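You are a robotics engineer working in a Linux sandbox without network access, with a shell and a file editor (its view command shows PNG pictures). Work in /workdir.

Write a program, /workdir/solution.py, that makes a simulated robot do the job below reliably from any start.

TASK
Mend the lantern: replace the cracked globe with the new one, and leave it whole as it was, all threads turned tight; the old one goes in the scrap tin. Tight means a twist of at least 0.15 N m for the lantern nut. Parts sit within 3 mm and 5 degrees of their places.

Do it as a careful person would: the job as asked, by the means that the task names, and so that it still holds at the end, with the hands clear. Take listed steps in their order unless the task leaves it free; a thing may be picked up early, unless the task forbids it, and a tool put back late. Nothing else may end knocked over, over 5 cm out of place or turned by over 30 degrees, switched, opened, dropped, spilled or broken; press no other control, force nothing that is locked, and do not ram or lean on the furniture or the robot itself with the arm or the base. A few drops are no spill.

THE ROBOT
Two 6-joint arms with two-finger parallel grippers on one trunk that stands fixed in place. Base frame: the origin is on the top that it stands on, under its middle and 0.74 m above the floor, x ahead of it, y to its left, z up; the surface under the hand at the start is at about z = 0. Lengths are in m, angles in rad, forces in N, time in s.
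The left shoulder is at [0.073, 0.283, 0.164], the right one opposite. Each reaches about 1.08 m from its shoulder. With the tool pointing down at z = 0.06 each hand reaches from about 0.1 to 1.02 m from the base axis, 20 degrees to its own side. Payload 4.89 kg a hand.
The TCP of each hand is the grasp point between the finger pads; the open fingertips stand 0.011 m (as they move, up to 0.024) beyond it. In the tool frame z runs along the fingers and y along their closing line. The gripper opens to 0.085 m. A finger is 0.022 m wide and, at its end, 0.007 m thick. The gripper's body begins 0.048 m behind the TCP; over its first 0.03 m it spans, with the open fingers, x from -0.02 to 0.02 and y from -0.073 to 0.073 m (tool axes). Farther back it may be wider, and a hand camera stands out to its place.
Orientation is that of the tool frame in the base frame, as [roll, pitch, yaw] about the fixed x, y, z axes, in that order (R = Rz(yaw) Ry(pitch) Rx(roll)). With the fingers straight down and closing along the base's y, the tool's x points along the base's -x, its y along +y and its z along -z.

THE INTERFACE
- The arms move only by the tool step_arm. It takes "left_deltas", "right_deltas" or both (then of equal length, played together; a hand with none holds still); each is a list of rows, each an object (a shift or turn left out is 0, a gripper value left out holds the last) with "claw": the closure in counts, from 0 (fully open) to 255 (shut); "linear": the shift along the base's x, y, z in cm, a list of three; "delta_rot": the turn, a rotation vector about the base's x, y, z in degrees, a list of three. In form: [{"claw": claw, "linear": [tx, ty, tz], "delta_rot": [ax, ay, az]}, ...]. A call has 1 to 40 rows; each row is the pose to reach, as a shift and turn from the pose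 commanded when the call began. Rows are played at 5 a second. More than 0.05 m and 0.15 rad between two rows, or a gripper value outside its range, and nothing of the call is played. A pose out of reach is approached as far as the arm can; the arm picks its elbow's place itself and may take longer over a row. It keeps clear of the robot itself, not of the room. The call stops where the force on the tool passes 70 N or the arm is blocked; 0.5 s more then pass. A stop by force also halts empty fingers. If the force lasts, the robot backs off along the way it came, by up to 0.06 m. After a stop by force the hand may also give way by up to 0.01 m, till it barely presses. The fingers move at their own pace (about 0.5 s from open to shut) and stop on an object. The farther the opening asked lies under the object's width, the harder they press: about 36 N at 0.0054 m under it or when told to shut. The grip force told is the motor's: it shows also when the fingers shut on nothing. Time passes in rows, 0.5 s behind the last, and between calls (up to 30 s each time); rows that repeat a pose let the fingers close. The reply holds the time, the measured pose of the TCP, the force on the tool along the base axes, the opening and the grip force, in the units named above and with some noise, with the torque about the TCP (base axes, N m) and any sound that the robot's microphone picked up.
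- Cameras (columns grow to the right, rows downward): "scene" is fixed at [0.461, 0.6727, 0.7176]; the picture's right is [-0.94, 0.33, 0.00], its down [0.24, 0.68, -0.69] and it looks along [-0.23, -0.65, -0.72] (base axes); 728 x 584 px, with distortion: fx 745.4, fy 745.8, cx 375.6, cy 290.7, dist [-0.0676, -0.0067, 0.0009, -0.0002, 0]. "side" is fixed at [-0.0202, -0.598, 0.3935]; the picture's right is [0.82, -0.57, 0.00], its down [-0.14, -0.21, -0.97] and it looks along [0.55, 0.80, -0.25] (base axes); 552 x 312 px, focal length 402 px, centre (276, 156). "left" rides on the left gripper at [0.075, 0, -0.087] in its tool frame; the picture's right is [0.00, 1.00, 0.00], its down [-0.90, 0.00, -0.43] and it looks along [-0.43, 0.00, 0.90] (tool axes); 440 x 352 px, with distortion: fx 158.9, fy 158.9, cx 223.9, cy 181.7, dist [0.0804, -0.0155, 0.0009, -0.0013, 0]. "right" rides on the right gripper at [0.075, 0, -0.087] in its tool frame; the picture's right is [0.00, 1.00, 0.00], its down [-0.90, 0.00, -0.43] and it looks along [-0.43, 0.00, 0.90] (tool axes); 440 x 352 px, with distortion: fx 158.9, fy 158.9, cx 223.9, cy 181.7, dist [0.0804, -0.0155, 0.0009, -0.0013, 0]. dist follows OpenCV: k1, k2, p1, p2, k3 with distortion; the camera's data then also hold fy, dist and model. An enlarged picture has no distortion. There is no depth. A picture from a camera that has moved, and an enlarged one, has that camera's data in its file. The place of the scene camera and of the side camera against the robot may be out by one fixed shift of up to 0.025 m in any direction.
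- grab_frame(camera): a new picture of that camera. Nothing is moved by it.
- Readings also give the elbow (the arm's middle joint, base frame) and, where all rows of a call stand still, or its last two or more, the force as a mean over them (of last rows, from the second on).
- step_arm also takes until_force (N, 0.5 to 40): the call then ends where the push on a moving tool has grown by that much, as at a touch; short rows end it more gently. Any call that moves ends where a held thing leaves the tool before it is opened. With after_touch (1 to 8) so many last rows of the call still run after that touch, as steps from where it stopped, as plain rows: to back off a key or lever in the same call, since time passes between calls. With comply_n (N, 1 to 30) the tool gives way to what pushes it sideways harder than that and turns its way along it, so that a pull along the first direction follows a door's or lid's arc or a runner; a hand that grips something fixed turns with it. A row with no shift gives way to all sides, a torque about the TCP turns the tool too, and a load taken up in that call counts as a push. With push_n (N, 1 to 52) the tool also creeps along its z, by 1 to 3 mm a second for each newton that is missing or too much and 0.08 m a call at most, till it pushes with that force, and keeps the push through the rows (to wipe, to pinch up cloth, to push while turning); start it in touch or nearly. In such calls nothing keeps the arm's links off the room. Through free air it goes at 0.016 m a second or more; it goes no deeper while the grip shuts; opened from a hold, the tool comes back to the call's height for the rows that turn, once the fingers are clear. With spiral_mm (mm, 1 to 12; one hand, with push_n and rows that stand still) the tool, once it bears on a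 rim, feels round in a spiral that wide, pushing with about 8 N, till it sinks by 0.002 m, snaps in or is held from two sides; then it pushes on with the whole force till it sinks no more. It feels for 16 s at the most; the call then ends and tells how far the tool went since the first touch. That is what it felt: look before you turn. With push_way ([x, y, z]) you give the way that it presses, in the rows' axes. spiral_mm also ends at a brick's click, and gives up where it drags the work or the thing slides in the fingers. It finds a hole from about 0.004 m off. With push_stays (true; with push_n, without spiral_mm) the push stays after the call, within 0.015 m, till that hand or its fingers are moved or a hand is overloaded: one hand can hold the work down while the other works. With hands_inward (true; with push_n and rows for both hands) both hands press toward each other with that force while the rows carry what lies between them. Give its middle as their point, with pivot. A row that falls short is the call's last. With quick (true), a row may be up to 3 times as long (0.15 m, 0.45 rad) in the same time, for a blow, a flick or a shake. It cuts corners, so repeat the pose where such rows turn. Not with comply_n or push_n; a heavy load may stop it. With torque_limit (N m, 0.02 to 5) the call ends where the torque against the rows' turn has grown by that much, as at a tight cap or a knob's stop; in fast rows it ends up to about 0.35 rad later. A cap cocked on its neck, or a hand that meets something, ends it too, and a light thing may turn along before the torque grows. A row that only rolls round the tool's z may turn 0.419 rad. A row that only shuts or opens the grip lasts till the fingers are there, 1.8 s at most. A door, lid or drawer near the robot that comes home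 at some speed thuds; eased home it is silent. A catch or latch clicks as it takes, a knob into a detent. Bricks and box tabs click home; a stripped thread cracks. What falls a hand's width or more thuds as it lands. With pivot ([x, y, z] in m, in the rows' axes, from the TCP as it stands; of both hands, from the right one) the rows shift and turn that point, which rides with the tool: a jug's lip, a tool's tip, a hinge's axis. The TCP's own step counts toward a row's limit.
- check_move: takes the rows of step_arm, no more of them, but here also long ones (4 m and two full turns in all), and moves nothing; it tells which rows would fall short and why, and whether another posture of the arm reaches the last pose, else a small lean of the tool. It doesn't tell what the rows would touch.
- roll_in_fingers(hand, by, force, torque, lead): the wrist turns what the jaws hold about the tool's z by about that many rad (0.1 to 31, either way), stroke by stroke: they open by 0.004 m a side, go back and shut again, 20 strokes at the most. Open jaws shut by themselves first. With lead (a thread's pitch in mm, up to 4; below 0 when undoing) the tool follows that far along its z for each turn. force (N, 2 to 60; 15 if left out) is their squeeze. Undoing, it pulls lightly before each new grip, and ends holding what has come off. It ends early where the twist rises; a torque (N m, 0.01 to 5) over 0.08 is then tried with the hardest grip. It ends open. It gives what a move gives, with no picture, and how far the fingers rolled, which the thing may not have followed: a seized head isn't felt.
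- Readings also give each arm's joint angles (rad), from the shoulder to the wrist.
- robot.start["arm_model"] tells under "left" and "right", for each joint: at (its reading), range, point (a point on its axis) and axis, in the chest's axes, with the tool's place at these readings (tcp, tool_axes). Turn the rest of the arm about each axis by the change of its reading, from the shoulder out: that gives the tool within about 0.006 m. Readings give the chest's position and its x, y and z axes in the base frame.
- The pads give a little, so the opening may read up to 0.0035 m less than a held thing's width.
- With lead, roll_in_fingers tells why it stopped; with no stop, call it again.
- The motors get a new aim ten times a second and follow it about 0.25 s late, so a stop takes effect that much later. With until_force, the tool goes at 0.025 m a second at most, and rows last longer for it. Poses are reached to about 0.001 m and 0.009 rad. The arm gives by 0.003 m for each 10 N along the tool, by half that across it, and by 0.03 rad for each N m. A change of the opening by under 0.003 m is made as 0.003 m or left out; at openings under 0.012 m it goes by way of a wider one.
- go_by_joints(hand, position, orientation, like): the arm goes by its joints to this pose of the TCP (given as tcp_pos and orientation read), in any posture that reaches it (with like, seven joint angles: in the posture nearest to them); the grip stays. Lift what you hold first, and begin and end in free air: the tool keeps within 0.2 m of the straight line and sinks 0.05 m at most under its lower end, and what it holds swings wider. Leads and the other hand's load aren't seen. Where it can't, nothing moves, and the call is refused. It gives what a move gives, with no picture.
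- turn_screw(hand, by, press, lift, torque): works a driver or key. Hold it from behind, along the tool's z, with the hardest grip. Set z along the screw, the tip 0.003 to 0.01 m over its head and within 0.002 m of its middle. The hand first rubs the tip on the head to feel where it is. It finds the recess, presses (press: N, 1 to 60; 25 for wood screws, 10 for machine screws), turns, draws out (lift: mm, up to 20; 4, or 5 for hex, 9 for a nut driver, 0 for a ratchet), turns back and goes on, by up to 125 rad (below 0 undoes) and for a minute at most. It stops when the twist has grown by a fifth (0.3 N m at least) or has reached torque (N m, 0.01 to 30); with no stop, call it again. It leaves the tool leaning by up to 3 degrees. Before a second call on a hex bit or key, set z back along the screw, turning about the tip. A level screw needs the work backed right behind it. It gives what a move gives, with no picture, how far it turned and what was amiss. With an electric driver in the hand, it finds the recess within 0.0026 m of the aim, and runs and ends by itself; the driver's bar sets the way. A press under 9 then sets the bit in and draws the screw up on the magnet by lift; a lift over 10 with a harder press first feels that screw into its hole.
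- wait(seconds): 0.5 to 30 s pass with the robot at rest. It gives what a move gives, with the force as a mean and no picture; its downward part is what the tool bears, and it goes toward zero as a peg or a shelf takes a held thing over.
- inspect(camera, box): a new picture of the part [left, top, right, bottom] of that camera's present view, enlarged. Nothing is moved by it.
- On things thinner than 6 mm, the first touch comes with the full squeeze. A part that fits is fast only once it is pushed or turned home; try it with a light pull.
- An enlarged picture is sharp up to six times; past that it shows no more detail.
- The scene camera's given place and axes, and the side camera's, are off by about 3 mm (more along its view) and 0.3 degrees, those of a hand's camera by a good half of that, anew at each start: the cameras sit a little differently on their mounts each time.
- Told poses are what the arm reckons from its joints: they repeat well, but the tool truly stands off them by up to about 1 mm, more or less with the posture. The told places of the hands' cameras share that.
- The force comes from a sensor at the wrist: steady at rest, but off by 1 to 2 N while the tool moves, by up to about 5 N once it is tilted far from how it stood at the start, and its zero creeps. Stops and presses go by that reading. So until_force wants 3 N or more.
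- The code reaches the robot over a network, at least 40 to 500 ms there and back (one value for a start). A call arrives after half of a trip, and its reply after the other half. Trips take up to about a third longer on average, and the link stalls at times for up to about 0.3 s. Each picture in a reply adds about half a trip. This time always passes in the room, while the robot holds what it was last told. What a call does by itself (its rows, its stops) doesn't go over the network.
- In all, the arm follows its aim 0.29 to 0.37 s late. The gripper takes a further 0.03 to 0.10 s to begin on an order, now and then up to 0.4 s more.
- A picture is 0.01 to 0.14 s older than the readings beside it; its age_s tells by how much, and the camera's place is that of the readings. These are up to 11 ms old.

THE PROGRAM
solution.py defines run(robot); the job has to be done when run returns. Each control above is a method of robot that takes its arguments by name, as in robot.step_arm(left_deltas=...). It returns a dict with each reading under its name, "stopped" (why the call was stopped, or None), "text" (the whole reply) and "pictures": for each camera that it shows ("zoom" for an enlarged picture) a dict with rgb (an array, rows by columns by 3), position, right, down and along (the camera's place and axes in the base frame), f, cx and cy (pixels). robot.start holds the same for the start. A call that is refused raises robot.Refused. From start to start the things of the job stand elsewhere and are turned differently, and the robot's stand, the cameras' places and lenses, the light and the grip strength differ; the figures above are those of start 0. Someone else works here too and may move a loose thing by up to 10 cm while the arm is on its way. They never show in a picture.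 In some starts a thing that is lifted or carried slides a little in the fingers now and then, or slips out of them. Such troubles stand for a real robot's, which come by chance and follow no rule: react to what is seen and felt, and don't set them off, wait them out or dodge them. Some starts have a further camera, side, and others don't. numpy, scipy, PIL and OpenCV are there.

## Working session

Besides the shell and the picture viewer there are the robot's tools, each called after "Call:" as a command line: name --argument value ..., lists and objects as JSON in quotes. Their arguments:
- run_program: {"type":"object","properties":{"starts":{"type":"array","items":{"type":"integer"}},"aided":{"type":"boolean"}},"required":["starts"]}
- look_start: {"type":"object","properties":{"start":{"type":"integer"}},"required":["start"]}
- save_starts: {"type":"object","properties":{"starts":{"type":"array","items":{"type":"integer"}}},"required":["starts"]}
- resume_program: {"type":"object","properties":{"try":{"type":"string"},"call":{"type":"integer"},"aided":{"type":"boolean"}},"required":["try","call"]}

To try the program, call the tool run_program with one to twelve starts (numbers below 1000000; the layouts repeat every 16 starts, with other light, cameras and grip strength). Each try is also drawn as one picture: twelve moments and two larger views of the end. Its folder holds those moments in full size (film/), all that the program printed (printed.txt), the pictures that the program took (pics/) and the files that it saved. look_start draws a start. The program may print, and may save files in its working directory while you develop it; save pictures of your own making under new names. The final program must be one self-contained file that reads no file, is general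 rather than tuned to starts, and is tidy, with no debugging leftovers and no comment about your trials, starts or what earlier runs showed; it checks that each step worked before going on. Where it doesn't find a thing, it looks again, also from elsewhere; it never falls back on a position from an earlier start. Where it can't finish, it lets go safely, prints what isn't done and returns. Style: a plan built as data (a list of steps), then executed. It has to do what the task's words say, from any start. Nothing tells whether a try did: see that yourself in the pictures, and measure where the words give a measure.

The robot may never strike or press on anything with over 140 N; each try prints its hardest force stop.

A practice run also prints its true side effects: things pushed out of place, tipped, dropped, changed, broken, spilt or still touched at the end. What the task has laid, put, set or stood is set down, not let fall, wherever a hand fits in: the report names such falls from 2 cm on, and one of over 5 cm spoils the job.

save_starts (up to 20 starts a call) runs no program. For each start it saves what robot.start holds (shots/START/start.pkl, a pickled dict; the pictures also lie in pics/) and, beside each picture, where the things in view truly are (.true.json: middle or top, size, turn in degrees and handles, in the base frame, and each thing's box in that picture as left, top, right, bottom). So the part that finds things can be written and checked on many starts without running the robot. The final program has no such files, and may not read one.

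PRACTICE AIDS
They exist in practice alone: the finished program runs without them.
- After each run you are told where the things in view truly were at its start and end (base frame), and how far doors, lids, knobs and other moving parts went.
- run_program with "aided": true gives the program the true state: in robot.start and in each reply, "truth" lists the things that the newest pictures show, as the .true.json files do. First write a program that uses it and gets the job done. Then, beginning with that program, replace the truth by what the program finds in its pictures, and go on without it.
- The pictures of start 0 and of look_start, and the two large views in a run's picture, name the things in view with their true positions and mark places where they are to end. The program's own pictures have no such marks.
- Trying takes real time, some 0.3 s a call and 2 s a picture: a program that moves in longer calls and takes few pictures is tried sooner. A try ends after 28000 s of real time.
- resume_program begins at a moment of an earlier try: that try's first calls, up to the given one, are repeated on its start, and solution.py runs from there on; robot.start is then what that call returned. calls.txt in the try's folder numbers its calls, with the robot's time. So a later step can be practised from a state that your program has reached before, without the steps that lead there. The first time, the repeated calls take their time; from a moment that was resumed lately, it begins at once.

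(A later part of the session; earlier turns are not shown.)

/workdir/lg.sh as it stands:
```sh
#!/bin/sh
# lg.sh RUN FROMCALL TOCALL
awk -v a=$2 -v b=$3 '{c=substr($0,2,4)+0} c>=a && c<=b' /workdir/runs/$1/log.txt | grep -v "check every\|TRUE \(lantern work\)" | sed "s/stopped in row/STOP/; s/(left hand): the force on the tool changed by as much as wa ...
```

```bash
cd /workdir && ./lg.sh 021_start6 290 445 | cut -c1-170 | grep -v "   check \|picture\|examine\|locate"
```

```text
[ 290 626.7] arm 11 [0.3927, 0.2739, 0.2548] yaw -59.3 F [0.2, -0.1, 0.3] Mz 0.02 w 0.0563 g 0.0 
[ 291 629.1] arm 9 [0.393, 0.2742, 0.0974] yaw -59.3 F [0.2, 0.2, 0.4] Mz 0.04 w 0.0563 g 0.0 
[ 292 630.5] arm 2 [0.393, 0.2742, 0.0974] yaw -59.3 F [0.8, 0.2, 0.5] Mz 0.04 w 0.0385 g 0.0 
[ 293 630.5] spot first nut . -> True ([0.3931 0.2753 0.028 ] y-29.4 t0.0) [0.99, 0.99, 0.99]
[ 294 631.8] arm 2 [0.3933, 0.2751, 0.0877] yaw -59.3 F [0.4, -0.1, 0.4] Mz 0.01 w 0.0385 g 0.0 
[ 295 634.7] arm 11 uf [0.3939, 0.2748, 0.0429] yaw -59.3 F [0.3, 0.3, 0.0] Mz 0.02 w 0.0385 g 0.1 
[ 296 634.7] spot first nut . 0.0060 -> True ([0.3928 0.2754 0.028 ] y-29.1 t0.0) [0.98, 0.98, 0.98]
[ 296 634.7] measure first nut -> None ([0.3928 0.2754 0.028 ] y-29.1 t0.0)
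[ 297 636.0] arm 2 [0.3937, 0.2748, 0.0421] yaw -59.3 F [0.6, 0.0, 0.2] Mz 0.03 w 0.0385 g 0.0 
[ 298 637.9] arm 2 [0.3936, 0.2748, 0.0424] yaw -59.3 F [0.5, 0.3, 0.0] Mz 0.04 w 0.028 g 16.9 
[ 299 637.9] close_on first nut -> None ([-0.0003 0.0004 -0.0143] y30.4 t0.0)
[ 300 639.9] arm 6 [0.3931, 0.2747, 0.1124] yaw -59.3 F [0.2, 0.1, -0.2] Mz 0.0 w 0.0213 g 0.0 STOP 6 (left hand): the held thing left the tool; the commanded pose is now
[ 300 639.9] TRUE lantern nut [0.416, 0.309, 0.02] yaw -25.0 tilt 180 [0.012, 0.028]
[ 300 639.9] PRINT Trying to set the first nut on its rod: STOP 6 (left hand): the held thing left the tool.
[ 301 640.8] arm 1 [0.3932, 0.2747, 0.1123] yaw -59.3 F [0.2, -0.1, -0.1] Mz 0.0 w 0.0213 g 0.0 
[ 302 642.0] RARM 2 [0.4997, -0.4495, 0.3794] yaw -0.0 F [1.0, -0.3, -0.7] Mz -0.01 w 0.0851 g 0.1 
[ 303 643.3] arm 2 [0.3932, 0.2746, 0.1123] yaw -59.3 F [0.3, 0.4, -0.7] Mz 0.0 w 0.0333 g 0.0 
[ 304 646.2] arm 11 [0.3933, 0.2742, 0.2552] yaw -59.3 F [0.9, 0.1, -0.1] Mz -0.01 w 0.0333 g 0.1 
[ 305 648.9] arm 10 [0.3612, 0.208, 0.32] yaw -116.2 F [0.4, 0.4, -0.5] Mz 0.03 w 0.0333 g 0.0 
[ 307 651.1] arm 7 [0.2173, 0.2793, 0.32] yaw -116.1 F [0.4, 0.1, 0.0] Mz 0.02 w 0.0333 g 0.0 
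[ 309 654.4] arm 12 [0.5038, 0.1369, 0.3201] yaw -116.6 F [0.0, 0.7, 0.1] Mz 0.03 w 0.0333 g 0.0 
[ 310 654.4] how_it_lies [0.3933 0.2757 0.0225] -> ([0.3948 0.2792 0.0049] y0.0 t3.1) q 0.07 cpu 37
[ 311 662.0] arm 18 [0.3941, 0.2758, 0.3804] yaw -0.0 F [0.4, -0.6, -0.4] Mz 0.02 w 0.0333 g 0.0 
[ 312 662.0] suspects first nut . -> [[ 0.4159 0.3083 0.023 ]
[ 313 670.4] arm 18 [0.3822, 0.2412, 0.3199] yaw -117.3 F [0.8, 0.2, 0.3] Mz 0.02 w 0.0333 g 0.0 
[ 315 672.6] arm 7 [0.24, 0.3149, 0.3194] yaw -117.2 F [0.2, 0.1, 0.1] Mz 0.01 w 0.0333 g 0.0 
[ 317 675.9] arm 12 [0.5239, 0.1675, 0.3197] yaw -117.2 F [0.3, 0.3, -0.1] Mz 0.0 w 0.0333 g 0.1 
[ 318 675.9] how_it_lies [0.4159 0.3083 0.023 ] -> ([0.4147 0.3096 0.0164] y-2.6 t179.6) q 0.64 cpu 44
[ 319 675.9] roomy_pose first nut [0.4147 0.3096 0.0364] [-120. -105. -90. -75. -60. -45. -30. -15. 0. 15. 30.] -> ([0.4147 0.3096 0.0364] y-30.0 t0.0) 
[ 320 680.7] arm 2 [0.5238, 0.1677, 0.3198] yaw -117.2 F [0.5, 0.3, 0.1] Mz 0.0 w 0.0385 g 0.1 
[ 321 684.2] arm 14 [0.4151, 0.3097, 0.255] yaw -30.3 F [0.6, -0.1, 0.1] Mz 0.03 w 0.0385 g 0.1 
[ 322 686.9] arm 10 [0.4154, 0.3093, 0.0915] yaw -30.3 F [0.7, -0.1, 0.0] Mz 0.02 w 0.0385 g 0.0 
[ 322 686.9] TRUE lantern nut [0.331, 0.284, 0.02] yaw -31.0 tilt 180 [0.012, 0.028]
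[ 323 690.2] arm 13 uf [0.4158, 0.3092, 0.0366] yaw -29.8 F [0.3, 0.2, 0.3] Mz 0.02 w 0.0385 g 0.2 
[ 323 690.2] TRUE lantern nut [0.321, 0.282, 0.02] yaw -33.0 tilt 180 [0.012, 0.028]
[ 324 691.5] arm 2 [0.4158, 0.3092, 0.0366] yaw -29.8 F [-0.2, 0.0, -0.1] Mz 0.02 w 0.0224 g 0.1 
[ 324 691.5] PRINT Trying to set the first nut on its rod: the fingers didn't take the first nut.
[ 325 692.4] arm 1 [0.4158, 0.3092, 0.0366] yaw -29.8 F [0.2, 0.1, 0.0] Mz 0.02 w 0.0224 g 0.1 
[ 326 693.6] RARM 2 [0.4997, -0.4495, 0.3794] yaw -0.0 F [1.0, -0.5, -0.4] Mz -0.01 w 0.0851 g 0.1 
[ 327 694.9] arm 2 [0.4158, 0.3092, 0.0366] yaw -29.8 F [0.1, -0.1, 0.0] Mz 0.03 w 0.0343 g 0.0 
[ 328 698.8] arm 16 [0.4151, 0.3089, 0.2555] yaw -29.8 F [0.1, 0.0, -0.2] Mz 0.03 w 0.0343 g 0.1 
[ 329 702.3] arm 14 [0.381, 0.2423, 0.3199] yaw -117.3 F [0.4, 0.4, 0.3] Mz -0.01 w 0.0343 g 0.2 
[ 331 704.6] arm 7 [0.2382, 0.3148, 0.3197] yaw -117.2 F [1.0, 0.2, -0.1] Mz 0.02 w 0.0343 g 0.1 
[ 333 707.9] arm 12 [0.524, 0.1691, 0.3195] yaw -117.3 F [0.9, 0.4, -0.2] Mz 0.0 w 0.0343 g 0.1 
[ 334 707.9] how_it_lies [0.4147 0.3096 0.0164] -> ([0.4272 0.3121 0.0044] y-0.6 t16.5) q 0.12 cpu 47
[ 335 715.4] arm 18 [0.4152, 0.3093, 0.3795] yaw 0.1 F [0.9, -0.1, -0.5] Mz 0.01 w 0.0343 g 0.0 
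[ 336 715.4] suspects first nut . -> [[ 0.3222 0.282 0.0229]
[ 337 721.4] arm 16 [0.3078, 0.2082, 0.3202] yaw -101.6 F [0.5, 0.4, 0.2] Mz 0.02 w 0.0343 g 0.1 
[ 339 723.7] arm 7 [0.1508, 0.2404, 0.3202] yaw -101.5 F [1.0, 0.0, -0.2] Mz 0.01 w 0.0343 g 0.0 
[ 341 727.0] arm 12 [0.4642, 0.1764, 0.3201] yaw -101.6 F [-0.2, 0.1, 0.1] Mz 0.01 w 0.0343 g 0.0 
[ 342 727.0] how_it_lies [0.3222 0.282 0.0229] -> ([0.3202 0.2825 0.0165] y-0.6 t177.5) q 0.67 cpu 52
[ 343 727.0] roomy_pose first nut [0.3202 0.2825 0.0365] [-120. -105. -90. -75. -60. -45. -30. -15. 0. 15. 30.] -> ([0.3202 0.2825 0.0365] y-45.0 t0.0) 
[ 344 731.5] arm 2 [0.4642, 0.1764, 0.32] yaw -101.6 F [-0.4, 0.1, 0.1] Mz 0.02 w 0.0385 g 0.0 
[ 345 734.2] arm 10 [0.3207, 0.2815, 0.2549] yaw -45.1 F [0.6, 0.3, 0.1] Mz 0.01 w 0.0385 g 0.1 
[ 346 736.9] arm 10 [0.3212, 0.2819, 0.0917] yaw -45.1 F [0.7, 0.2, 0.6] Mz 0.03 w 0.0385 g 0.0 
[ 347 740.2] arm 13 uf [0.3209, 0.282, 0.0369] yaw -45.1 F [0.3, 0.1, 0.5] Mz 0.03 w 0.0385 g 0.1 
[ 348 742.1] arm 2 [0.3209, 0.282, 0.037] yaw -45.1 F [1.1, 0.2, 0.6] Mz 0.02 w 0.028 g 17.0 
[ 348 742.1] TRUE lantern nut [0.321, 0.282, 0.02] yaw -32.0 tilt 180 [0.012, 0.028]
[ 349 744.6] arm 9 uf [0.3211, 0.282, 0.0513] yaw -45.1 F [0.2, 0.1, -0.8] Mz 0.0 w 0.028 g 16.9 
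[ 349 744.6] TRUE lantern nut [0.321, 0.281, 0.034] yaw -32.0 tilt 180 [0.026, 0.042]
[ 350 748.3] arm 15 [0.3208, 0.2821, 0.2552] yaw -45.1 F [0.4, 0.1, -0.9] Mz 0.0 w 0.028 g 17.2 
[ 350 748.3] TRUE lantern nut [0.321, 0.281, 0.238] yaw -32.0 tilt 180 [0.23, 0.246]
[ 350 748.3] gather first nut -> None 
[ 350 748.3] regain first nut -> None 
[ 351 748.3] check_grip -> None ([ 0.0012 0.0002 -0.0244] y48.0 t152.8)
[ 352 750.9] arm 8 [0.4006, 0.199, 0.4196] yaw -64.9 F [0.2, 0.3, -0.9] Mz 0.0 w 0.028 g 17.8 
[ 352 750.9] TRUE lantern nut [0.401, 0.198, 0.402] yaw -52.0 tilt 180 [0.394, 0.411]
[ 353 753.6] arm 10 [0.385, 0.0328, 0.4312] yaw -65.3 tilt 61 F [0.3, 0.3, -2.3] Mz -0.13 w 0.028 g 16.7 
[ 353 753.6] TRUE lantern nut [0.391, 0.019, 0.423] yaw -39.0 tilt 118 [0.404, 0.442]
[ 354 753.6] TRUE lantern nut [0.392, 0.019, 0.423] yaw -39.0 tilt 118 [0.404, 0.442]
[ 354 753.6] check_grip -> None ([ 0.0022 0.0002 -0.0271] y45.5 t164.8)
[ 355 755.5] RARM 2 [0.4997, -0.4496, 0.3794] yaw -0.0 F [1.1, -0.5, -0.2] Mz 0.01 w 0.0385 g 0.1 
[ 356 758.4] RARM 11 [0.3999, -0.2003, 0.4203] yaw 24.8 F [0.3, -1.4, -1.0] Mz -0.01 w 0.0385 g 0.0 
[ 357 762.1] RARM 15 [0.4346, -0.0747, 0.4144] yaw 24.8 tilt 92 F [-1.4, -3.7, 0.8] Mz -0.41 w 0.0385 g 0.1 
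[ 358 766.2] RARM 17 uf [0.4013, -0.0024, 0.4168] yaw 24.9 tilt 92 F [-1.3, -3.7, 0.1] Mz -0.42 w 0.0385 g 0.1 
[ 358 766.2] TRUE lantern nut [0.392, 0.019, 0.423] yaw -38.0 tilt 118 [0.404, 0.442]
[ 359 768.3] RARM 2 [0.4016, -0.003, 0.4181] yaw 25.0 tilt 92 F [-1.1, -4.0, 3.3] Mz -0.39 w 0.0227 g 1.0 STOP 2 (right hand): the held thing left the tool; the commanded
[ 359 768.3] TRUE lantern nut [0.391, 0.021, 0.418] yaw -31.0 tilt 128 [0.398, 0.438]
[ 359 768.3] PRINT Trying to set the first nut on its rod: STOP 2 (right hand): the held thing left the tool.
[ 360 769.2] arm 1 [0.3849, 0.033, 0.4292] yaw -65.0 tilt 61 F [-0.1, 0.9, -3.7] Mz -0.11 w 0.0269 g 17.0 
[ 361 770.5] RARM 2 [0.4017, -0.003, 0.4179] yaw 25.0 tilt 92 F [-1.7, -3.6, 1.0] Mz -0.45 w 0.0343 g 0.1 
[ 362 773.2] RARM 10 [0.4357, -0.0755, 0.4145] yaw 25.0 tilt 92 F [-1.0, -3.5, 1.1] Mz -0.35 w 0.0343 g 0.0 
[ 363 776.9] RARM 15 [0.4003, -0.2, 0.4199] yaw 25.0 F [0.7, -1.1, -1.2] Mz 0.0 w 0.0343 g 0.0 
[ 364 779.8] RARM 11 [0.5003, -0.4502, 0.3802] yaw 0.0 F [-0.1, -0.4, -1.5] Mz 0.0 w 0.0343 g 0.1 
[ 365 782.3] arm 9 [0.3553, 0.0959, 0.4684] yaw -65.0 tilt 61 F [0.3, 0.1, -2.4] Mz -0.12 w 0.0269 g 17.4 
[ 365 782.3] TRUE lantern nut [0.361, 0.083, 0.457] yaw -31.0 tilt 128 [0.437, 0.477]
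[ 366 785.0] arm 10 [0.4006, 0.1999, 0.4206] yaw -65.2 F [0.4, -0.6, -0.4] Mz 0.01 w 0.0269 g 18.0 
[ 366 785.0] TRUE lantern nut [0.4, 0.202, 0.403] yaw -42.0 tilt 172 [0.392, 0.413]
[ 367 785.0] check_grip -> None ([-0.0043 0.0002 -0.0262] y44.7 t171.6)
[ 368 788.5] arm 12 [0.3845, 0.0341, 0.4366] yaw -64.4 tilt 75 F [0.7, 0.8, -2.0] Mz -0.22 w 0.0269 g 17.7 
[ 368 788.5] TRUE lantern nut [0.391, 0.02, 0.429] yaw -18.0 tilt 113 [0.408, 0.45]
[ 369 788.5] check_grip -> None ([-0.0043 0.0002 -0.0262] y44.7 t171.6)
[ 370 790.0] RARM 2 [0.5001, -0.45, 0.3803] yaw 0.0 F [0.2, -0.5, -1.6] Mz -0.02 w 0.0385 g 0.0 
[ 371 792.9] RARM 11 [0.3999, -0.2001, 0.4195] yaw 24.9 F [0.0, -0.9, -0.7] Mz -0.01 w 0.0385 g 0.0 
[ 372 797.2] RARM 18 [0.4317, -0.0661, 0.3887] yaw 25.1 tilt 113 F [-0.8, -3.1, 1.7] Mz -0.27 w 0.0385 g 0.1 
[ 373 801.5] RARM 18 uf [0.4001, 0.0012, 0.4202] yaw 25.2 tilt 113 F [-0.4, -2.2, 1.4] Mz -0.18 w 0.0385 g 0.0 
[ 374 803.4] RARM 2 [0.4002, 0.0011, 0.42] yaw 25.2 tilt 113 F [-0.5, -3.0, 1.3] Mz -0.13 w 0.0269 g 16.9 
[ 375 804.6] arm 2 [0.3847, 0.0342, 0.4366] yaw -64.4 tilt 75 F [0.6, 0.8, -1.3] Mz -0.21 w 0.0392 g 0.0 
[ 376 807.3] arm 10 [0.3526, 0.1047, 0.4566] yaw -64.4 tilt 75 F [0.5, 0.1, -1.6] Mz -0.16 w 0.0392 g 0.1 
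[ 377 810.4] arm 12 [0.4007, 0.2001, 0.4206] yaw -64.7 F [0.4, 0.4, 0.5] Mz 0.01 w 0.0392 g 0.0 
[ 378 813.3] arm 11 [0.5006, 0.4495, 0.3801] yaw 0.0 F [0.2, 0.2, 0.1] Mz 0.01 w 0.0392 g 0.0 
[ 378 813.3] TRUE lantern nut [0.392, 0.02, 0.429] yaw -18.0 tilt 113 [0.408, 0.45]
[ 379 816.0] RARM 10 [0.4306, -0.0661, 0.3891] yaw 25.2 tilt 113 F [-1.7, -2.5, 1.5] Mz -0.36 w 0.0269 g 17.0 
[ 379 816.0] TRUE lantern nut [0.422, -0.047, 0.398] yaw -18.0 tilt 113 [0.377, 0.418]
[ 380 820.3] RARM 18 [0.4001, -0.1999, 0.4195] yaw 25.0 F [0.8, -0.9, -0.7] Mz -0.01 w 0.0269 g 17.5 
[ 380 820.3] TRUE lantern nut [0.4, -0.2, 0.394] yaw 92.0 tilt 1 [0.385, 0.402]
[ 380 820.3] hand_over -> None 
[ 381 820.3] TRUE lantern nut [0.4, -0.2, 0.393] yaw 92.0 tilt 1 [0.385, 0.402]
[ 381 820.3] parking_pose first nut -> ([0.373 0.1554 0.0425] y0.0 t0.0) 
[ 382 822.6] RARM 15 [0.3848, -0.0024, 0.3282] yaw 11.1 F [-0.2, -0.6, -0.3] Mz 0.01 w 0.0203 g 0.0 STOP 8 (right hand): the held thing left the tool; the commanded pose 
[ 382 822.6] TRUE lantern nut [0.504, -0.114, 0.015] yaw -45.0 tilt 81 [-0.005, 0.036]
[ 382 822.6] TRUE cracked globe [0.337, -0.158, 0.061] yaw -35.0 tilt 0 [0.016, 0.106]
[ 382 822.6] TRUE scrap tin [0.336, -0.158, 0.025] yaw -92.0 tilt 0 [0.012, 0.037]
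[ 382 822.6] PRINT Trying to set the first nut on its rod: STOP 8 (right hand): the held thing left the tool.
[ 383 823.5] RARM 1 [0.3848, -0.0024, 0.3282] yaw 11.1 F [0.0, -1.0, -0.2] Mz 0.0 w 0.0203 g 0.1 
[ 383 823.5] TRUE lantern nut [0.498, -0.108, 0.008] yaw -74.0 tilt 0 [0.0, 0.016]
[ 384 824.8] arm 2 [0.5008, 0.4494, 0.3799] yaw 0.0 F [0.4, 0.0, -0.1] Mz 0.0 w 0.0511 g 0.1 
[ 385 826.1] RARM 2 [0.3848, -0.0024, 0.3282] yaw 11.1 F [0.5, -0.9, -0.8] Mz 0.0 w 0.0325 g 0.0 
[ 386 827.8] RARM 5 [0.3848, -0.0025, 0.3802] yaw 11.1 F [-0.1, -1.1, -0.5] Mz -0.01 w 0.0325 g 0.0 
[ 387 831.9] RARM 17 [0.5004, -0.4501, 0.3797] yaw 0.0 F [0.4, -1.8, -0.4] Mz 0.0 w 0.0325 g 0.1 
[ 388 836.0] arm 17 [0.458, -0.0211, 0.3198] yaw -13.6 F [0.3, 0.7, 0.1] Mz 0.02 w 0.0511 g 0.0 
[ 390 838.3] arm 7 [0.4201, -0.1764, 0.3196] yaw -13.6 F [0.5, 0.5, 0.2] Mz 0.02 w 0.0511 g 0.0 
[ 392 841.5] arm 12 [0.4959, 0.135, 0.3204] yaw -13.6 F [0.6, -0.2, 0.1] Mz 0.0 w 0.0511 g 0.0 
[ 393 841.5] how_it_lies [ 0.3848 -0.0024 0.0225] -> ([0.3888 0.0092 0.014 ] y0.1 t4.5) q 0.06 cpu 57
[ 394 847.0] arm 8 [0.3856, -0.0029, 0.3801] yaw -0.1 F [0.5, -0.1, 0.2] Mz 0.0 w 0.0511 g 0.0 
[ 395 847.0] suspects first nut . -> [[ 0.281 -0.1873 0.0159]
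[ 396 854.9] arm 14 [0.2857, -0.2629, 0.3198] yaw -87.1 F [0.8, 0.7, 0.1] Mz 0.02 w 0.0511 g 0.0 
[ 398 856.5] arm 7 [0.2023, -0.2671, 0.3203] yaw -87.0 F [0.8, -0.3, -0.1] Mz 0.01 w 0.0511 g 0.2 
[ 399 857.4] arm 5 [0.2026, -0.2671, 0.3202] yaw -87.0 F [1.0, -0.3, 0.1] Mz 0.01 w 0.0511 g 0.0 
[ 401 860.3] arm 10 [0.4459, -0.2532, 0.3195] yaw -87.0 F [0.3, 0.2, 0.1] Mz 0.02 w 0.0511 g 0.0 
[ 402 860.3] how_it_lies [ 0.281 -0.1873 0.0159] -> ([ 0.2697 -0.1835 0.0227] y88.0 t92.9) q 0.28 cpu 64
[ 403 866.5] arm 10 [0.5631, -0.1468, 0.3196] yaw -30.3 F [-0.1, 0.1, 0.1] Mz 0.0 w 0.0511 g 0.0 
[ 405 868.8] arm 7 [0.482, -0.2844, 0.3197] yaw -30.4 F [0.5, 0.6, -0.3] Mz 0.01 w 0.0511 g 0.1 
[ 407 872.1] arm 12 [0.6437, -0.0081, 0.32] yaw -30.4 F [0.2, -0.2, 0.2] Mz 0.01 w 0.0511 g 0.1 
[ 408 872.1] how_it_lies [ 0.4975 -0.1078 0.0131] -> ([ 0.4979 -0.108 0.0096] y-0.2 t0.8) q 0.77 cpu 67
[ 409 872.1] roomy_pose first nut [ 0.4979 -0.108 0.0296] [-120. -105. -90. -75. -60. -45. -30. -15. 0. 15. 30.] -> ([ 0.4979 -0.108 0.0296] y-30.0 t0.0) 
[ 410 876.8] arm 2 [0.6436, -0.0083, 0.32] yaw -30.4 F [0.8, 0.1, 0.4] Mz 0.02 w 0.0385 g 0.1 
[ 411 879.1] arm 8 [0.4986, -0.1083, 0.2548] yaw -29.9 F [0.9, -0.3, 0.1] Mz 0.04 w 0.0385 g 0.2 
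[ 412 881.8] arm 10 [0.4984, -0.1081, 0.0846] yaw -29.9 F [0.5, -0.3, 0.5] Mz 0.0 w 0.0385 g 0.0 
[ 413 884.6] arm 13 uf [0.4986, -0.1086, 0.0438] yaw -29.9 F [0.4, 0.2, 0.1] Mz 0.0 w 0.0385 g 0.1 STOP 11 (left hand): the force on the tool changed by as much as was as
[ 413 884.6] PRINT Trying to set the first nut on its rod: the fingers met something on their way to the first nut.
[ 414 885.5] arm 1 [0.4986, -0.1087, 0.044] yaw -29.9 F [0.1, 0.1, -0.3] Mz -0.01 w 0.0385 g 0.1 
[ 415 886.8] RARM 2 [0.5003, -0.4499, 0.3798] yaw 0.0 F [0.0, -1.2, -0.5] Mz 0.01 w 0.0444 g 0.0 
[ 416 888.1] arm 2 [0.4986, -0.1087, 0.0439] yaw -29.9 F [0.4, 0.1, 0.1] Mz -0.01 w 0.0504 g 0.1 
[ 417 892.0] arm 16 [0.4986, -0.1082, 0.2551] yaw -29.9 F [0.6, 0.2, -0.4] Mz 0.01 w 0.0504 g 0.1 
[ 418 893.7] arm 5 [0.5633, -0.146, 0.3196] yaw -30.4 F [0.0, -0.2, -0.1] Mz 0.03 w 0.0504 g 0.0 
[ 420 896.0] arm 7 [0.4824, -0.2839, 0.3198] yaw -30.4 F [0.5, 0.6, 0.3] Mz 0.02 w 0.0504 g 0.1 
[ 422 899.3] arm 12 [0.6443, -0.0083, 0.3203] yaw -30.4 F [0.6, -0.2, 0.5] Mz 0.02 w 0.0504 g 0.1 
[ 423 899.3] how_it_lies [ 0.4979 -0.108 0.0096] -> ([ 0.4978 -0.1079 0.0097] y-10.2 t0.2) q 0.75 cpu 71
[ 424 899.3] roomy_pose first nut [ 0.4978 -0.1079 0.0297] [-120. -105. -90. -75. -60. -45. -30. -15. 0. 15. 30.] -> ([ 0.4978 -0.1079 0.0297] y-30.0 t0.0) 
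[ 425 904.1] arm 2 [0.6442, -0.0083, 0.3202] yaw -30.4 F [0.0, -0.4, 0.2] Mz 0.02 w 0.0385 g 0.0 
[ 426 906.4] arm 8 [0.4986, -0.1086, 0.2546] yaw -29.9 F [0.6, -0.1, -0.1] Mz 0.0 w 0.0385 g 0.1 
[ 427 909.0] arm 10 [0.4986, -0.1085, 0.0844] yaw -29.9 F [-0.2, 0.1, 0.3] Mz 0.0 w 0.0385 g 0.1 
[ 428 912.0] arm 12 uf [0.4988, -0.1085, 0.0368] yaw -29.9 F [0.3, 0.0, -0.1] Mz 0.0 w 0.0385 g 0.0 STOP 12 (left hand): the force on the tool changed by as much as was a
[ 428 912.0] PRINT Trying to set the first nut on its rod: the fingers met something on their way to the first nut.
[ 429 912.9] arm 1 [0.4988, -0.1086, 0.0369] yaw -29.9 F [0.4, 0.1, -0.2] Mz 0.0 w 0.0385 g 0.1 
[ 430 914.2] RARM 2 [0.5003, -0.4499, 0.3798] yaw 0.0 F [0.4, -0.9, -0.9] Mz 0.0 w 0.0563 g 0.0 
[ 431 915.5] arm 2 [0.4988, -0.1086, 0.0368] yaw -29.9 F [0.6, -0.1, -0.4] Mz 0.0 w 0.0504 g 0.0 
[ 432 919.4] arm 16 [0.4983, -0.1093, 0.2555] yaw -29.9 F [0.1, 0.1, -0.2] Mz -0.02 w 0.0504 g 0.1 
[ 433 921.1] arm 5 [0.5633, -0.1463, 0.32] yaw -30.4 F [0.1, 0.5, -0.3] Mz 0.0 w 0.0504 g 0.1 
[ 435 923.4] arm 7 [0.4826, -0.2848, 0.3204] yaw -30.4 F [0.5, 0.4, -0.2] Mz 0.02 w 0.0504 g 0.0 
[ 437 926.6] arm 12 [0.6441, -0.0084, 0.3201] yaw -30.4 F [-0.3, -0.7, -0.3] Mz 0.02 w 0.0504 g 0.1 
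[ 438 926.6] how_it_lies [ 0.4978 -0.1079 0.0097] -> ([ 0.4977 -0.108 0.0101] y-1.8 t1.9) q 0.69 cpu 74
[ 439 926.6] roomy_pose first nut [ 0.4979 -0.108 0.0301] [-120. -105. -90. -75. -60. -45. -30. -15. 0. 15. 30.] -> ([ 0.4979 -0.108 0.0301] y-30.0 t0.0) 
[ 440 931.7] arm 2 [0.6441, -0.0083, 0.3201] yaw -30.4 F [-0.2, -0.2, -0.3] Mz 0.01 w 0.0385 g 0.0 
[ 441 934.0] arm 8 [0.4984, -0.1085, 0.2548] yaw -29.9 F [0.4, 0.2, 0.4] Mz 0.01 w 0.0385 g 0.1 
[ 442 936.7] arm 10 [0.4982, -0.1082, 0.0854] yaw -30.0 F [0.1, -0.1, 0.4] Mz 0.02 w 0.0385 g 0.2 
[ 443 940.1] arm 13 uf [0.4981, -0.1082, 0.0306] yaw -29.9 F [0.2, 0.1, 0.4] Mz 0.03 w 0.0385 g 0.1 STOP 13 (left hand): the force on the tool changed by as much as was a
[ 444 941.4] arm 2 [0.4981, -0.1082, 0.0316] yaw -29.9 F [0.4, 0.0, -0.1] Mz 0.03 w 0.0287 g 22.2 
[ 444 941.4] TRUE lantern nut [0.497, -0.108, 0.008] yaw -74.0 tilt 0 [0.0, 0.016]
[ 445 943.9] arm 9 uf [0.4983, -0.1081, 0.0455] yaw -29.9 F [0.4, -0.3, -0.9] Mz 0.01 w 0.0287 g 22.9 
[ 445 943.9] TRUE lantern nut [0.497, -0.108, 0.022] yaw -74.0 tilt 0 [0.014, 0.03]
```

```bash
cd /workdir && grep -H "PRINT.*left the tool" runs/*/log.txt | grep -v "(test)" | cut -c1-170; ls -d runs/*start6 runs/*start0; ./lg.sh 021_start6 58 70 | cut -c1-170 | grep -v "   check \|picture"; ./lg.sh 021_start0 300 310 | cut -c1-170
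```

```text
runs/013_start22/log.txt:[ 314  706.1] PRINT Trying to set the second nut on its rod: stopped in row 7 (left hand): the held thing left the tool.
runs/013_start26/log.txt:[  68  209.9] PRINT Trying to unscrew the first nut: stopped in row 4 (left hand): the held thing left the tool.
runs/014_start34/log.txt:[ 322  837.3] PRINT Trying to set the second nut on its rod: stopped in row 12 (left hand): the held thing left the tool.
runs/021_start0/log.txt:[ 307  653.5] PRINT Trying to set the first nut on its rod: stopped in row 5 (left hand): the held thing left the tool.
runs/021_start6/log.txt:[  67  172.4] PRINT Trying to unscrew the first nut: stopped in row 2 (left hand): the held thing left the tool.
runs/021_start6/log.txt:[ 300  639.9] PRINT Trying to set the first nut on its rod: stopped in row 6 (left hand): the held thing left the tool.
runs/021_start6/log.txt:[ 359  768.3] PRINT Trying to set the first nut on its rod: stopped in row 2 (right hand): the held thing left the tool.
runs/021_start6/log.txt:[ 382  822.6] PRINT Trying to set the first nut on its rod: stopped in row 8 (right hand): the held thing left the tool.
runs/002_start0
runs/003_start0
runs/004_start0
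runs/005_start0
runs/006_start0
runs/007_start0
runs/008_start0
runs/009_start0
runs/010_start0
runs/011_start0
runs/016_start0
runs/016_start6
runs/018_start0
runs/019_start0
runs/021_start0
runs/021_start6
[ 58 160.7] spot first nut . 0.0060 -> True ([ 0.2754 -0.022 0.1691] y-89.2 t0.0) [0.99, 0.99, 0.99]
[ 58 160.7] measure first nut -> None ([ 0.2754 -0.022 0.1691] y-89.2 t0.0)
[ 58 160.7] wind first nut 1 -> False 
[ 59 162.0] arm 2 [0.2756, -0.0225, 0.1826] yaw -127.7 F [0.1, -0.2, -0.1] Mz 0.01 w 0.0381 g 0.0 
[ 60 162.0] spot first nut . 0.0060 -> True ([ 0.2753 -0.022 0.1691] y-89.0 t0.0) [0.99, 0.99, 0.99]
[ 60 162.0] measure first nut -> None ([ 0.2753 -0.0219 0.1691] y-89.0 t0.0)
[ 61 163.6] arm 2 [0.2756, -0.0225, 0.1835] yaw -127.7 F [-0.2, 0.0, 0.3] Mz 0.0 w 0.0381 g 0.2 
[ 62 165.1] arm 2 [0.2756, -0.0225, 0.1836] yaw -127.7 F [-0.5, 0.0, 0.2] Mz 0.0 w 0.0287 g 19.7 
[ 62 165.1] TRUE lantern nut [0.275, -0.023, 0.162] yaw -134.0 tilt 0 [0.153, 0.17]
[ 63 167.6] arm 9 {'torque_limit': 0.12} [0.2758, -0.0224, 0.1836] yaw -72.3 F [-0.2, 0.4, 0.4] Mz 0.02 w 0.0287 g 19.4 
[ 63 167.6] TRUE lantern nut [0.275, -0.023, 0.162] yaw -79.0 tilt 0 [0.153, 0.17]
[ 64 168.7] arm 2 [0.2758, -0.0224, 0.1836] yaw -72.3 F [-0.2, 0.3, 0.1] Mz 0.02 w 0.0287 g 19.4 
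[ 65 168.7] close_on first nut -> None ([-0.0003 0.0003 -0.0146] y-21.2 t0.2)
[ 65 168.7] DROPS AT {np.int64(0), np.int64(7)}
[ 66 171.4] arm 9 {'until_force': 4.0, 'torque_limit': 0.12} [0.276, -0.0222, 0.198] yaw -44.7 F [-0.1, 0.1, -0.3] Mz -0.01 w 0.0287 g 19.7 
[ 66 171.4] TRUE lantern nut [0.276, -0.022, 0.176] yaw -51.0 tilt 1 [0.167, 0.184]
[ 67 172.4] arm 2 [0.276, -0.0223, 0.2117] yaw -44.7 F [0.2, 0.1, 0.2] Mz -0.02 w 0.0213 g 0.0 STOP 2 (left hand): the held thing left the tool; the commanded pose is now
[ 67 172.4] TRUE lantern nut [0.275, -0.023, 0.162] yaw -54.0 tilt 0 [0.154, 0.17]
[ 67 172.4] PRINT Trying to unscrew the first nut: STOP 2 (left hand): the held thing left the tool.
[ 68 173.3] arm 1 [0.276, -0.0224, 0.2116] yaw -44.7 F [-0.3, 0.0, 0.0] Mz -0.02 w 0.0213 g 0.1 
[ 69 174.4] RARM 2 [0.4997, -0.4495, 0.3794] yaw -0.0 F [1.0, 0.2, -0.2] Mz 0.0 w 0.0851 g 0.0 
[ 70 175.8] arm 2 [0.276, -0.0224, 0.2116] yaw -44.7 F [-0.3, 0.3, 0.2] Mz -0.03 w 0.0333 g 0.1 
[ 300 644.3] picture 95 [184, 150, 263, 213]
[ 300 644.3] spot first nut . -> True ([ 0.2245 -0.0078 0.028 ] y-52.5 t0.0) [0.97, 0.93, 0.92]
[ 301 645.7] arm 2 [0.2248, -0.0081, 0.0877] yaw -52.5 F [0.0, 0.0, -0.8] Mz 0.01 w 0.038 g 0.1 
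[ 302 648.7] arm 11 uf [0.225, -0.0075, 0.0419] yaw -52.5 F [0.4, -0.2, -0.3] Mz -0.01 w 0.038 g 0.0 
[ 303 648.7] picture 96 [186, 183, 261, 243]
[ 303 648.7] spot first nut . 0.0060 -> True ([ 0.2245 -0.0079 0.028 ] y-52.5 t0.0) [0.98, 0.75, 0.7]
[ 303 648.7] measure first nut -> None ([ 0.2245 -0.0079 0.028 ] y-52.5 t0.0)
[ 304 650.1] arm 2 [0.225, -0.0074, 0.042] yaw -52.5 F [0.2, 0.0, -0.4] Mz 0.0 w 0.038 g 0.0 
[ 305 651.8] arm 2 [0.225, -0.0074, 0.0421] yaw -52.5 F [0.4, -0.2, -0.2] Mz 0.0 w 0.028 g 34.6 
[ 306 651.8] picture 97 [186, 183, 261, 243]
[ 306 651.8] close_on first nut -> None ([ 0.0003 0.0002 -0.0145] y-0.4 t0.2)
[ 307 653.5] arm 16 [0.225, -0.0075, 0.1012] yaw -52.5 F [0.4, 0.3, -0.8] Mz -0.02 w 0.0216 g 0.1 STOP 5 (left hand): the held thing left the tool; the commanded pose is 
[ 307 653.5] TRUE lantern nut [0.225, -0.008, 0.02] yaw -162.0 tilt 0 [0.012, 0.028]
[ 307 653.5] PRINT Trying to set the first nut on its rod: STOP 5 (left hand): the held thing left the tool.
[ 308 654.4] arm 1 [0.225, -0.0075, 0.1013] yaw -52.5 F [0.1, 0.4, -0.7] Mz -0.01 w 0.0216 g 0.2 
[ 309 655.6] RARM 2 [0.4999, -0.45, 0.3797] yaw 0.0 F [0.3, 0.3, 0.4] Mz 0.02 w 0.0852 g 0.1 
[ 310 657.0] arm 2 [0.225, -0.0075, 0.1013] yaw -52.5 F [0.3, 0.2, -0.6] Mz -0.01 w 0.0336 g 0.1 
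```

```bash
cd /workdir && ./lg.sh 021_start2 126 185 | cut -c1-170 | grep -v "   check \|examine\|locate" | sed -n '18,200p'; grep -n "picture" runs/021_start6/log.txt | awk -F'[][]' '{split($2,a," "); if (a[1]>=350 && a[1]<=381) print}'
```

```text
[ 140 350.5] picture 47 [181, 71, 265, 138]
[ 141 352.7] arm 7 [0.1755, 0.0678, 0.3204] yaw -112.3 F [-0.2, -0.1, -0.5] Mz -0.03 w 0.0344 g 0.0 
[ 142 352.7] picture 48 [309, 68, 393, 135]
[ 143 355.8] arm 12 [0.4715, -0.0547, 0.3199] yaw -112.3 F [-0.3, 0.0, 0.1] Mz -0.02 w 0.0344 g 0.1 
[ 144 355.8] picture 49 [53, 67, 137, 134]
[ 144 355.8] how_it_lies [0.3522 0.0762 0.1744] -> ([0.3541 0.0759 0.1603] y-23.0 t89.0) q 0.58 cpu 28
[ 145 355.8] roomy_pose second nut [0.3541 0.0759 0.1803] [-113.0232 66.9768] -> ([0.3541 0.0759 0.1803] y-113.0 t0.0) 
[ 146 360.2] arm 2 [0.4716, -0.0548, 0.3199] yaw -112.3 F [-0.6, 0.1, -0.3] Mz -0.04 w 0.0384 g 0.3 
[ 147 362.4] arm 8 [0.3534, 0.0749, 0.2547] yaw -112.8 F [-0.1, -0.6, 0.2] Mz -0.03 w 0.0384 g 0.1 
[ 148 363.5] arm 2 [0.3538, 0.0756, 0.2354] yaw -112.8 F [0.1, 0.1, 0.3] Mz -0.01 w 0.0384 g 0.1 
[ 149 366.7] arm 13 uf [0.3542, 0.0755, 0.1803] yaw -112.8 F [0.0, 0.1, 0.8] Mz 0.0 w 0.0384 g 0.0 
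[ 150 367.9] arm 2 [0.3542, 0.0755, 0.1804] yaw -113.4 F [-0.2, -0.1, 1.3] Mz 0.0 w 0.0267 g 16.6 
[ 150 367.9] TRUE lantern nut [0.355, 0.077, 0.161] yaw -23.0 tilt 90 [0.142, 0.18]
[ 151 370.4] arm 9 uf [0.3539, 0.0754, 0.1947] yaw -113.4 F [-0.5, -0.2, -1.0] Mz -0.04 w 0.0267 g 16.9 
[ 151 370.4] TRUE lantern nut [0.355, 0.077, 0.175] yaw -23.0 tilt 90 [0.156, 0.194]
[ 152 372.2] arm 6 [0.3539, 0.0755, 0.255] yaw -113.4 F [-0.5, -0.2, -1.0] Mz -0.04 w 0.0267 g 16.9 
[ 152 372.2] TRUE lantern nut [0.354, 0.078, 0.236] yaw -23.0 tilt 90 [0.217, 0.254]
[ 152 372.2] gather second nut -> None 
[ 152 372.2] regain second nut -> None 
[ 153 372.2] picture 50 [178, 172, 269, 244]
[ 153 372.2] check_grip -> None ([ 0.0085 0. -0.0244] y89.6 t121.6)
[ 154 375.0] arm 9 [0.3993, 0.1998, 0.42] yaw -64.9 F [-0.3, 0.1, -1.1] Mz -0.03 w 0.0267 g 17.1 
[ 154 375.0] TRUE lantern nut [0.398, 0.202, 0.4] yaw 25.0 tilt 90 [0.381, 0.419]
[ 155 377.3] arm 8 [0.3836, 0.0336, 0.4256] yaw -65.0 tilt 49 F [0.1, 0.6, -1.9] Mz -0.06 w 0.0267 g 17.0 
[ 155 377.3] TRUE lantern nut [0.389, 0.022, 0.411] yaw 43.0 tilt 41 [0.392, 0.43]
[ 156 377.3] picture 51 [179, 175, 268, 246]
[ 156 377.3] check_grip -> None ([ 0.0056 0.0001 -0.0198] y90.3 t89.9)
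[ 157 379.0] RARM 2 [0.4995, -0.45, 0.38] yaw -0.0 F [0.2, 0.6, 0.2] Mz 0.03 w 0.0384 g 0.1 
[ 158 381.8] RARM 11 [0.3995, -0.2005, 0.4197] yaw 24.9 F [0.2, -0.3, 0.3] Mz 0.01 w 0.0384 g 0.1 
[ 159 384.9] RARM 12 [0.4283, -0.0608, 0.451] yaw 25.0 tilt 73 F [1.9, 1.0, 0.0] Mz 0.21 w 0.0384 g 0.1 
[ 160 388.7] RARM 18 uf [0.401, -0.0027, 0.4308] yaw 25.0 tilt 73 F [1.3, 0.6, -0.6] Mz 0.17 w 0.0384 g 0.4 STOP 16 (right hand): the force on the tool changed by as much
[ 160 388.7] TRUE lantern nut [0.389, 0.022, 0.411] yaw 42.0 tilt 42 [0.392, 0.43]
[ 160 388.7] PRINT Trying to unscrew the second nut: the other hand didn't get round the second nut.
[ 161 389.6] arm 1 [0.3835, 0.0338, 0.4257] yaw -65.0 tilt 49 F [-0.2, 0.9, -1.3] Mz -0.04 w 0.0267 g 16.8 
[ 162 390.8] RARM 2 [0.4009, -0.0025, 0.4316] yaw 25.0 tilt 73 F [0.9, 1.5, -0.2] Mz 0.13 w 0.0504 g 0.0 
[ 163 393.4] RARM 10 [0.4331, -0.0717, 0.4543] yaw 25.0 tilt 73 F [1.1, 1.9, 0.3] Mz 0.15 w 0.0504 g 0.1 
[ 164 396.5] RARM 12 [0.4007, -0.1996, 0.4205] yaw 24.9 F [-0.2, 0.6, 0.5] Mz 0.01 w 0.0504 g 0.0 
[ 165 399.3] RARM 11 [0.5004, -0.4497, 0.3794] yaw 0.1 F [-0.3, 0.6, 0.3] Mz 0.04 w 0.0504 g 0.0 
[ 166 401.8] arm 9 [0.3577, 0.0885, 0.4777] yaw -65.0 tilt 49 F [-0.2, -0.2, -1.8] Mz -0.01 w 0.0267 g 17.0 
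[ 166 401.8] TRUE lantern nut [0.363, 0.077, 0.463] yaw 42.0 tilt 42 [0.444, 0.482]
[ 167 404.1] arm 8 [0.3995, 0.1995, 0.4202] yaw -65.1 F [-0.6, -0.1, -0.9] Mz -0.02 w 0.0267 g 17.0 
[ 167 404.1] TRUE lantern nut [0.398, 0.202, 0.401] yaw 25.0 tilt 91 [0.382, 0.42]
[ 168 404.1] picture 52 [178, 172, 269, 244]
[ 168 404.1] check_grip -> None ([ 0.0057 0.0001 -0.0198] y90.3 t89.9)
[ 169 406.5] arm 7 [0.3875, 0.0252, 0.4246] yaw -64.9 tilt 36 F [-0.3, 0.2, -2.1] Mz -0.01 w 0.0267 g 17.1 
[ 169 406.5] TRUE lantern nut [0.391, 0.016, 0.408] yaw 38.0 tilt 55 [0.387, 0.428]
[ 170 406.5] picture 53 [178, 172, 269, 244]
[ 170 406.5] check_grip -> None ([ 0.0056 0.0001 -0.0198] y90.3 t89.9)
[ 171 408.1] RARM 2 [0.5002, -0.4495, 0.3795] yaw 0.1 F [-0.2, 0.7, 0.0] Mz 0.04 w 0.0384 g 0.0 
[ 171 408.1] TRUE lantern nut [0.391, 0.017, 0.408] yaw 38.0 tilt 55 [0.387, 0.428]
[ 172 410.9] RARM 11 [0.4002, -0.1996, 0.4201] yaw 24.9 F [0.4, 0.0, 0.5] Mz 0.02 w 0.0384 g 0.0 
[ 172 410.9] TRUE lantern nut [0.391, 0.017, 0.407] yaw 38.0 tilt 55 [0.387, 0.428]
[ 173 413.4] RARM 9 [0.4272, -0.058, 0.4673] yaw 24.9 tilt 54 F [0.6, 0.3, 0.1] Mz 0.02 w 0.0384 g 0.0 
[ 173 413.4] TRUE lantern nut [0.391, 0.016, 0.407] yaw 38.0 tilt 55 [0.387, 0.427]
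[ 174 417.4] RARM 17 uf [0.3996, 0.0005, 0.42] yaw 24.9 tilt 54 F [1.0, 1.0, 0.3] Mz 0.1 w 0.0384 g 0.0 
[ 175 418.7] RARM 2 [0.3996, 0.0005, 0.4205] yaw 24.9 tilt 54 F [0.7, 1.4, 1.0] Mz 0.05 w 0.0267 g 17.4 
[ 176 419.9] arm 2 [0.3875, 0.025, 0.4242] yaw -64.8 tilt 36 F [-0.2, 0.3, -1.2] Mz 0.0 w 0.0392 g 0.0 
[ 177 422.6] arm 10 [0.3675, 0.0673, 0.4887] yaw -64.8 tilt 36 F [-0.4, 0.3, -1.7] Mz -0.02 w 0.0392 g 0.1 
[ 178 424.6] arm 7 [0.3994, 0.1996, 0.4197] yaw -65.0 F [-0.4, -0.8, 0.5] Mz -0.02 w 0.0392 g 0.1 
[ 179 427.5] arm 11 [0.4995, 0.4497, 0.3803] yaw -0.1 F [-0.6, -0.8, 0.3] Mz 0.0 w 0.0392 g 0.0 
[ 180 430.2] RARM 10 [0.4272, -0.0584, 0.4675] yaw 24.9 tilt 54 F [0.9, 1.3, -0.2] Mz 0.1 w 0.0267 g 17.5 
[ 180 430.2] TRUE lantern nut [0.419, -0.043, 0.454] yaw 39.0 tilt 55 [0.434, 0.474]
[ 181 432.6] RARM 9 [0.3998, -0.1999, 0.4201] yaw 24.9 F [0.2, 0.8, -0.5] Mz 0.03 w 0.0267 g 17.3 
[ 181 432.6] TRUE lantern nut [0.399, -0.201, 0.397] yaw 47.0 tilt 1 [0.389, 0.406]
[ 181 432.6] hand_over -> None 
[ 182 432.6] parking_pose second nut -> ([ 0.2089 -0.0373 0.0425] y-30.0 t0.0) 
[ 183 435.7] RARM 12 [0.2086, -0.0371, 0.255] yaw -29.9 F [0.2, 0.3, -0.3] Mz 0.01 w 0.0267 g 17.7 
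[ 183 435.7] TRUE lantern nut [0.208, -0.036, 0.232] yaw -7.0 tilt 2 [0.224, 0.241]
[ 184 435.7] picture 54 [92, 45, 354, 254]
[ 184 435.7] spot scrap tin . -> True ([ 0.3156 -0.1456 0.037 ] y-0.3 t0.0) [0.38, 0.37, 0.34]
[ 185 435.7] picture 55 [175, 175, 270, 250]
[ 185 435.7] TRUE lantern nut [0.208, -0.037, 0.232] yaw -7.0 tilt 2 [0.224, 0.241]
[ 185 435.7] check_grip -> None ([-0.0016 -0. -0.0148] y7.6 t1.2)
676:[ 351  748.3]    picture 116 [178, 171, 268, 244]
682:[ 354  753.6]    picture 117 [178, 170, 269, 243]
702:[ 367  785.0]    picture 118 [179, 172, 268, 243]
706:[ 369  788.5]    picture 119 [178, 167, 269, 240]
```

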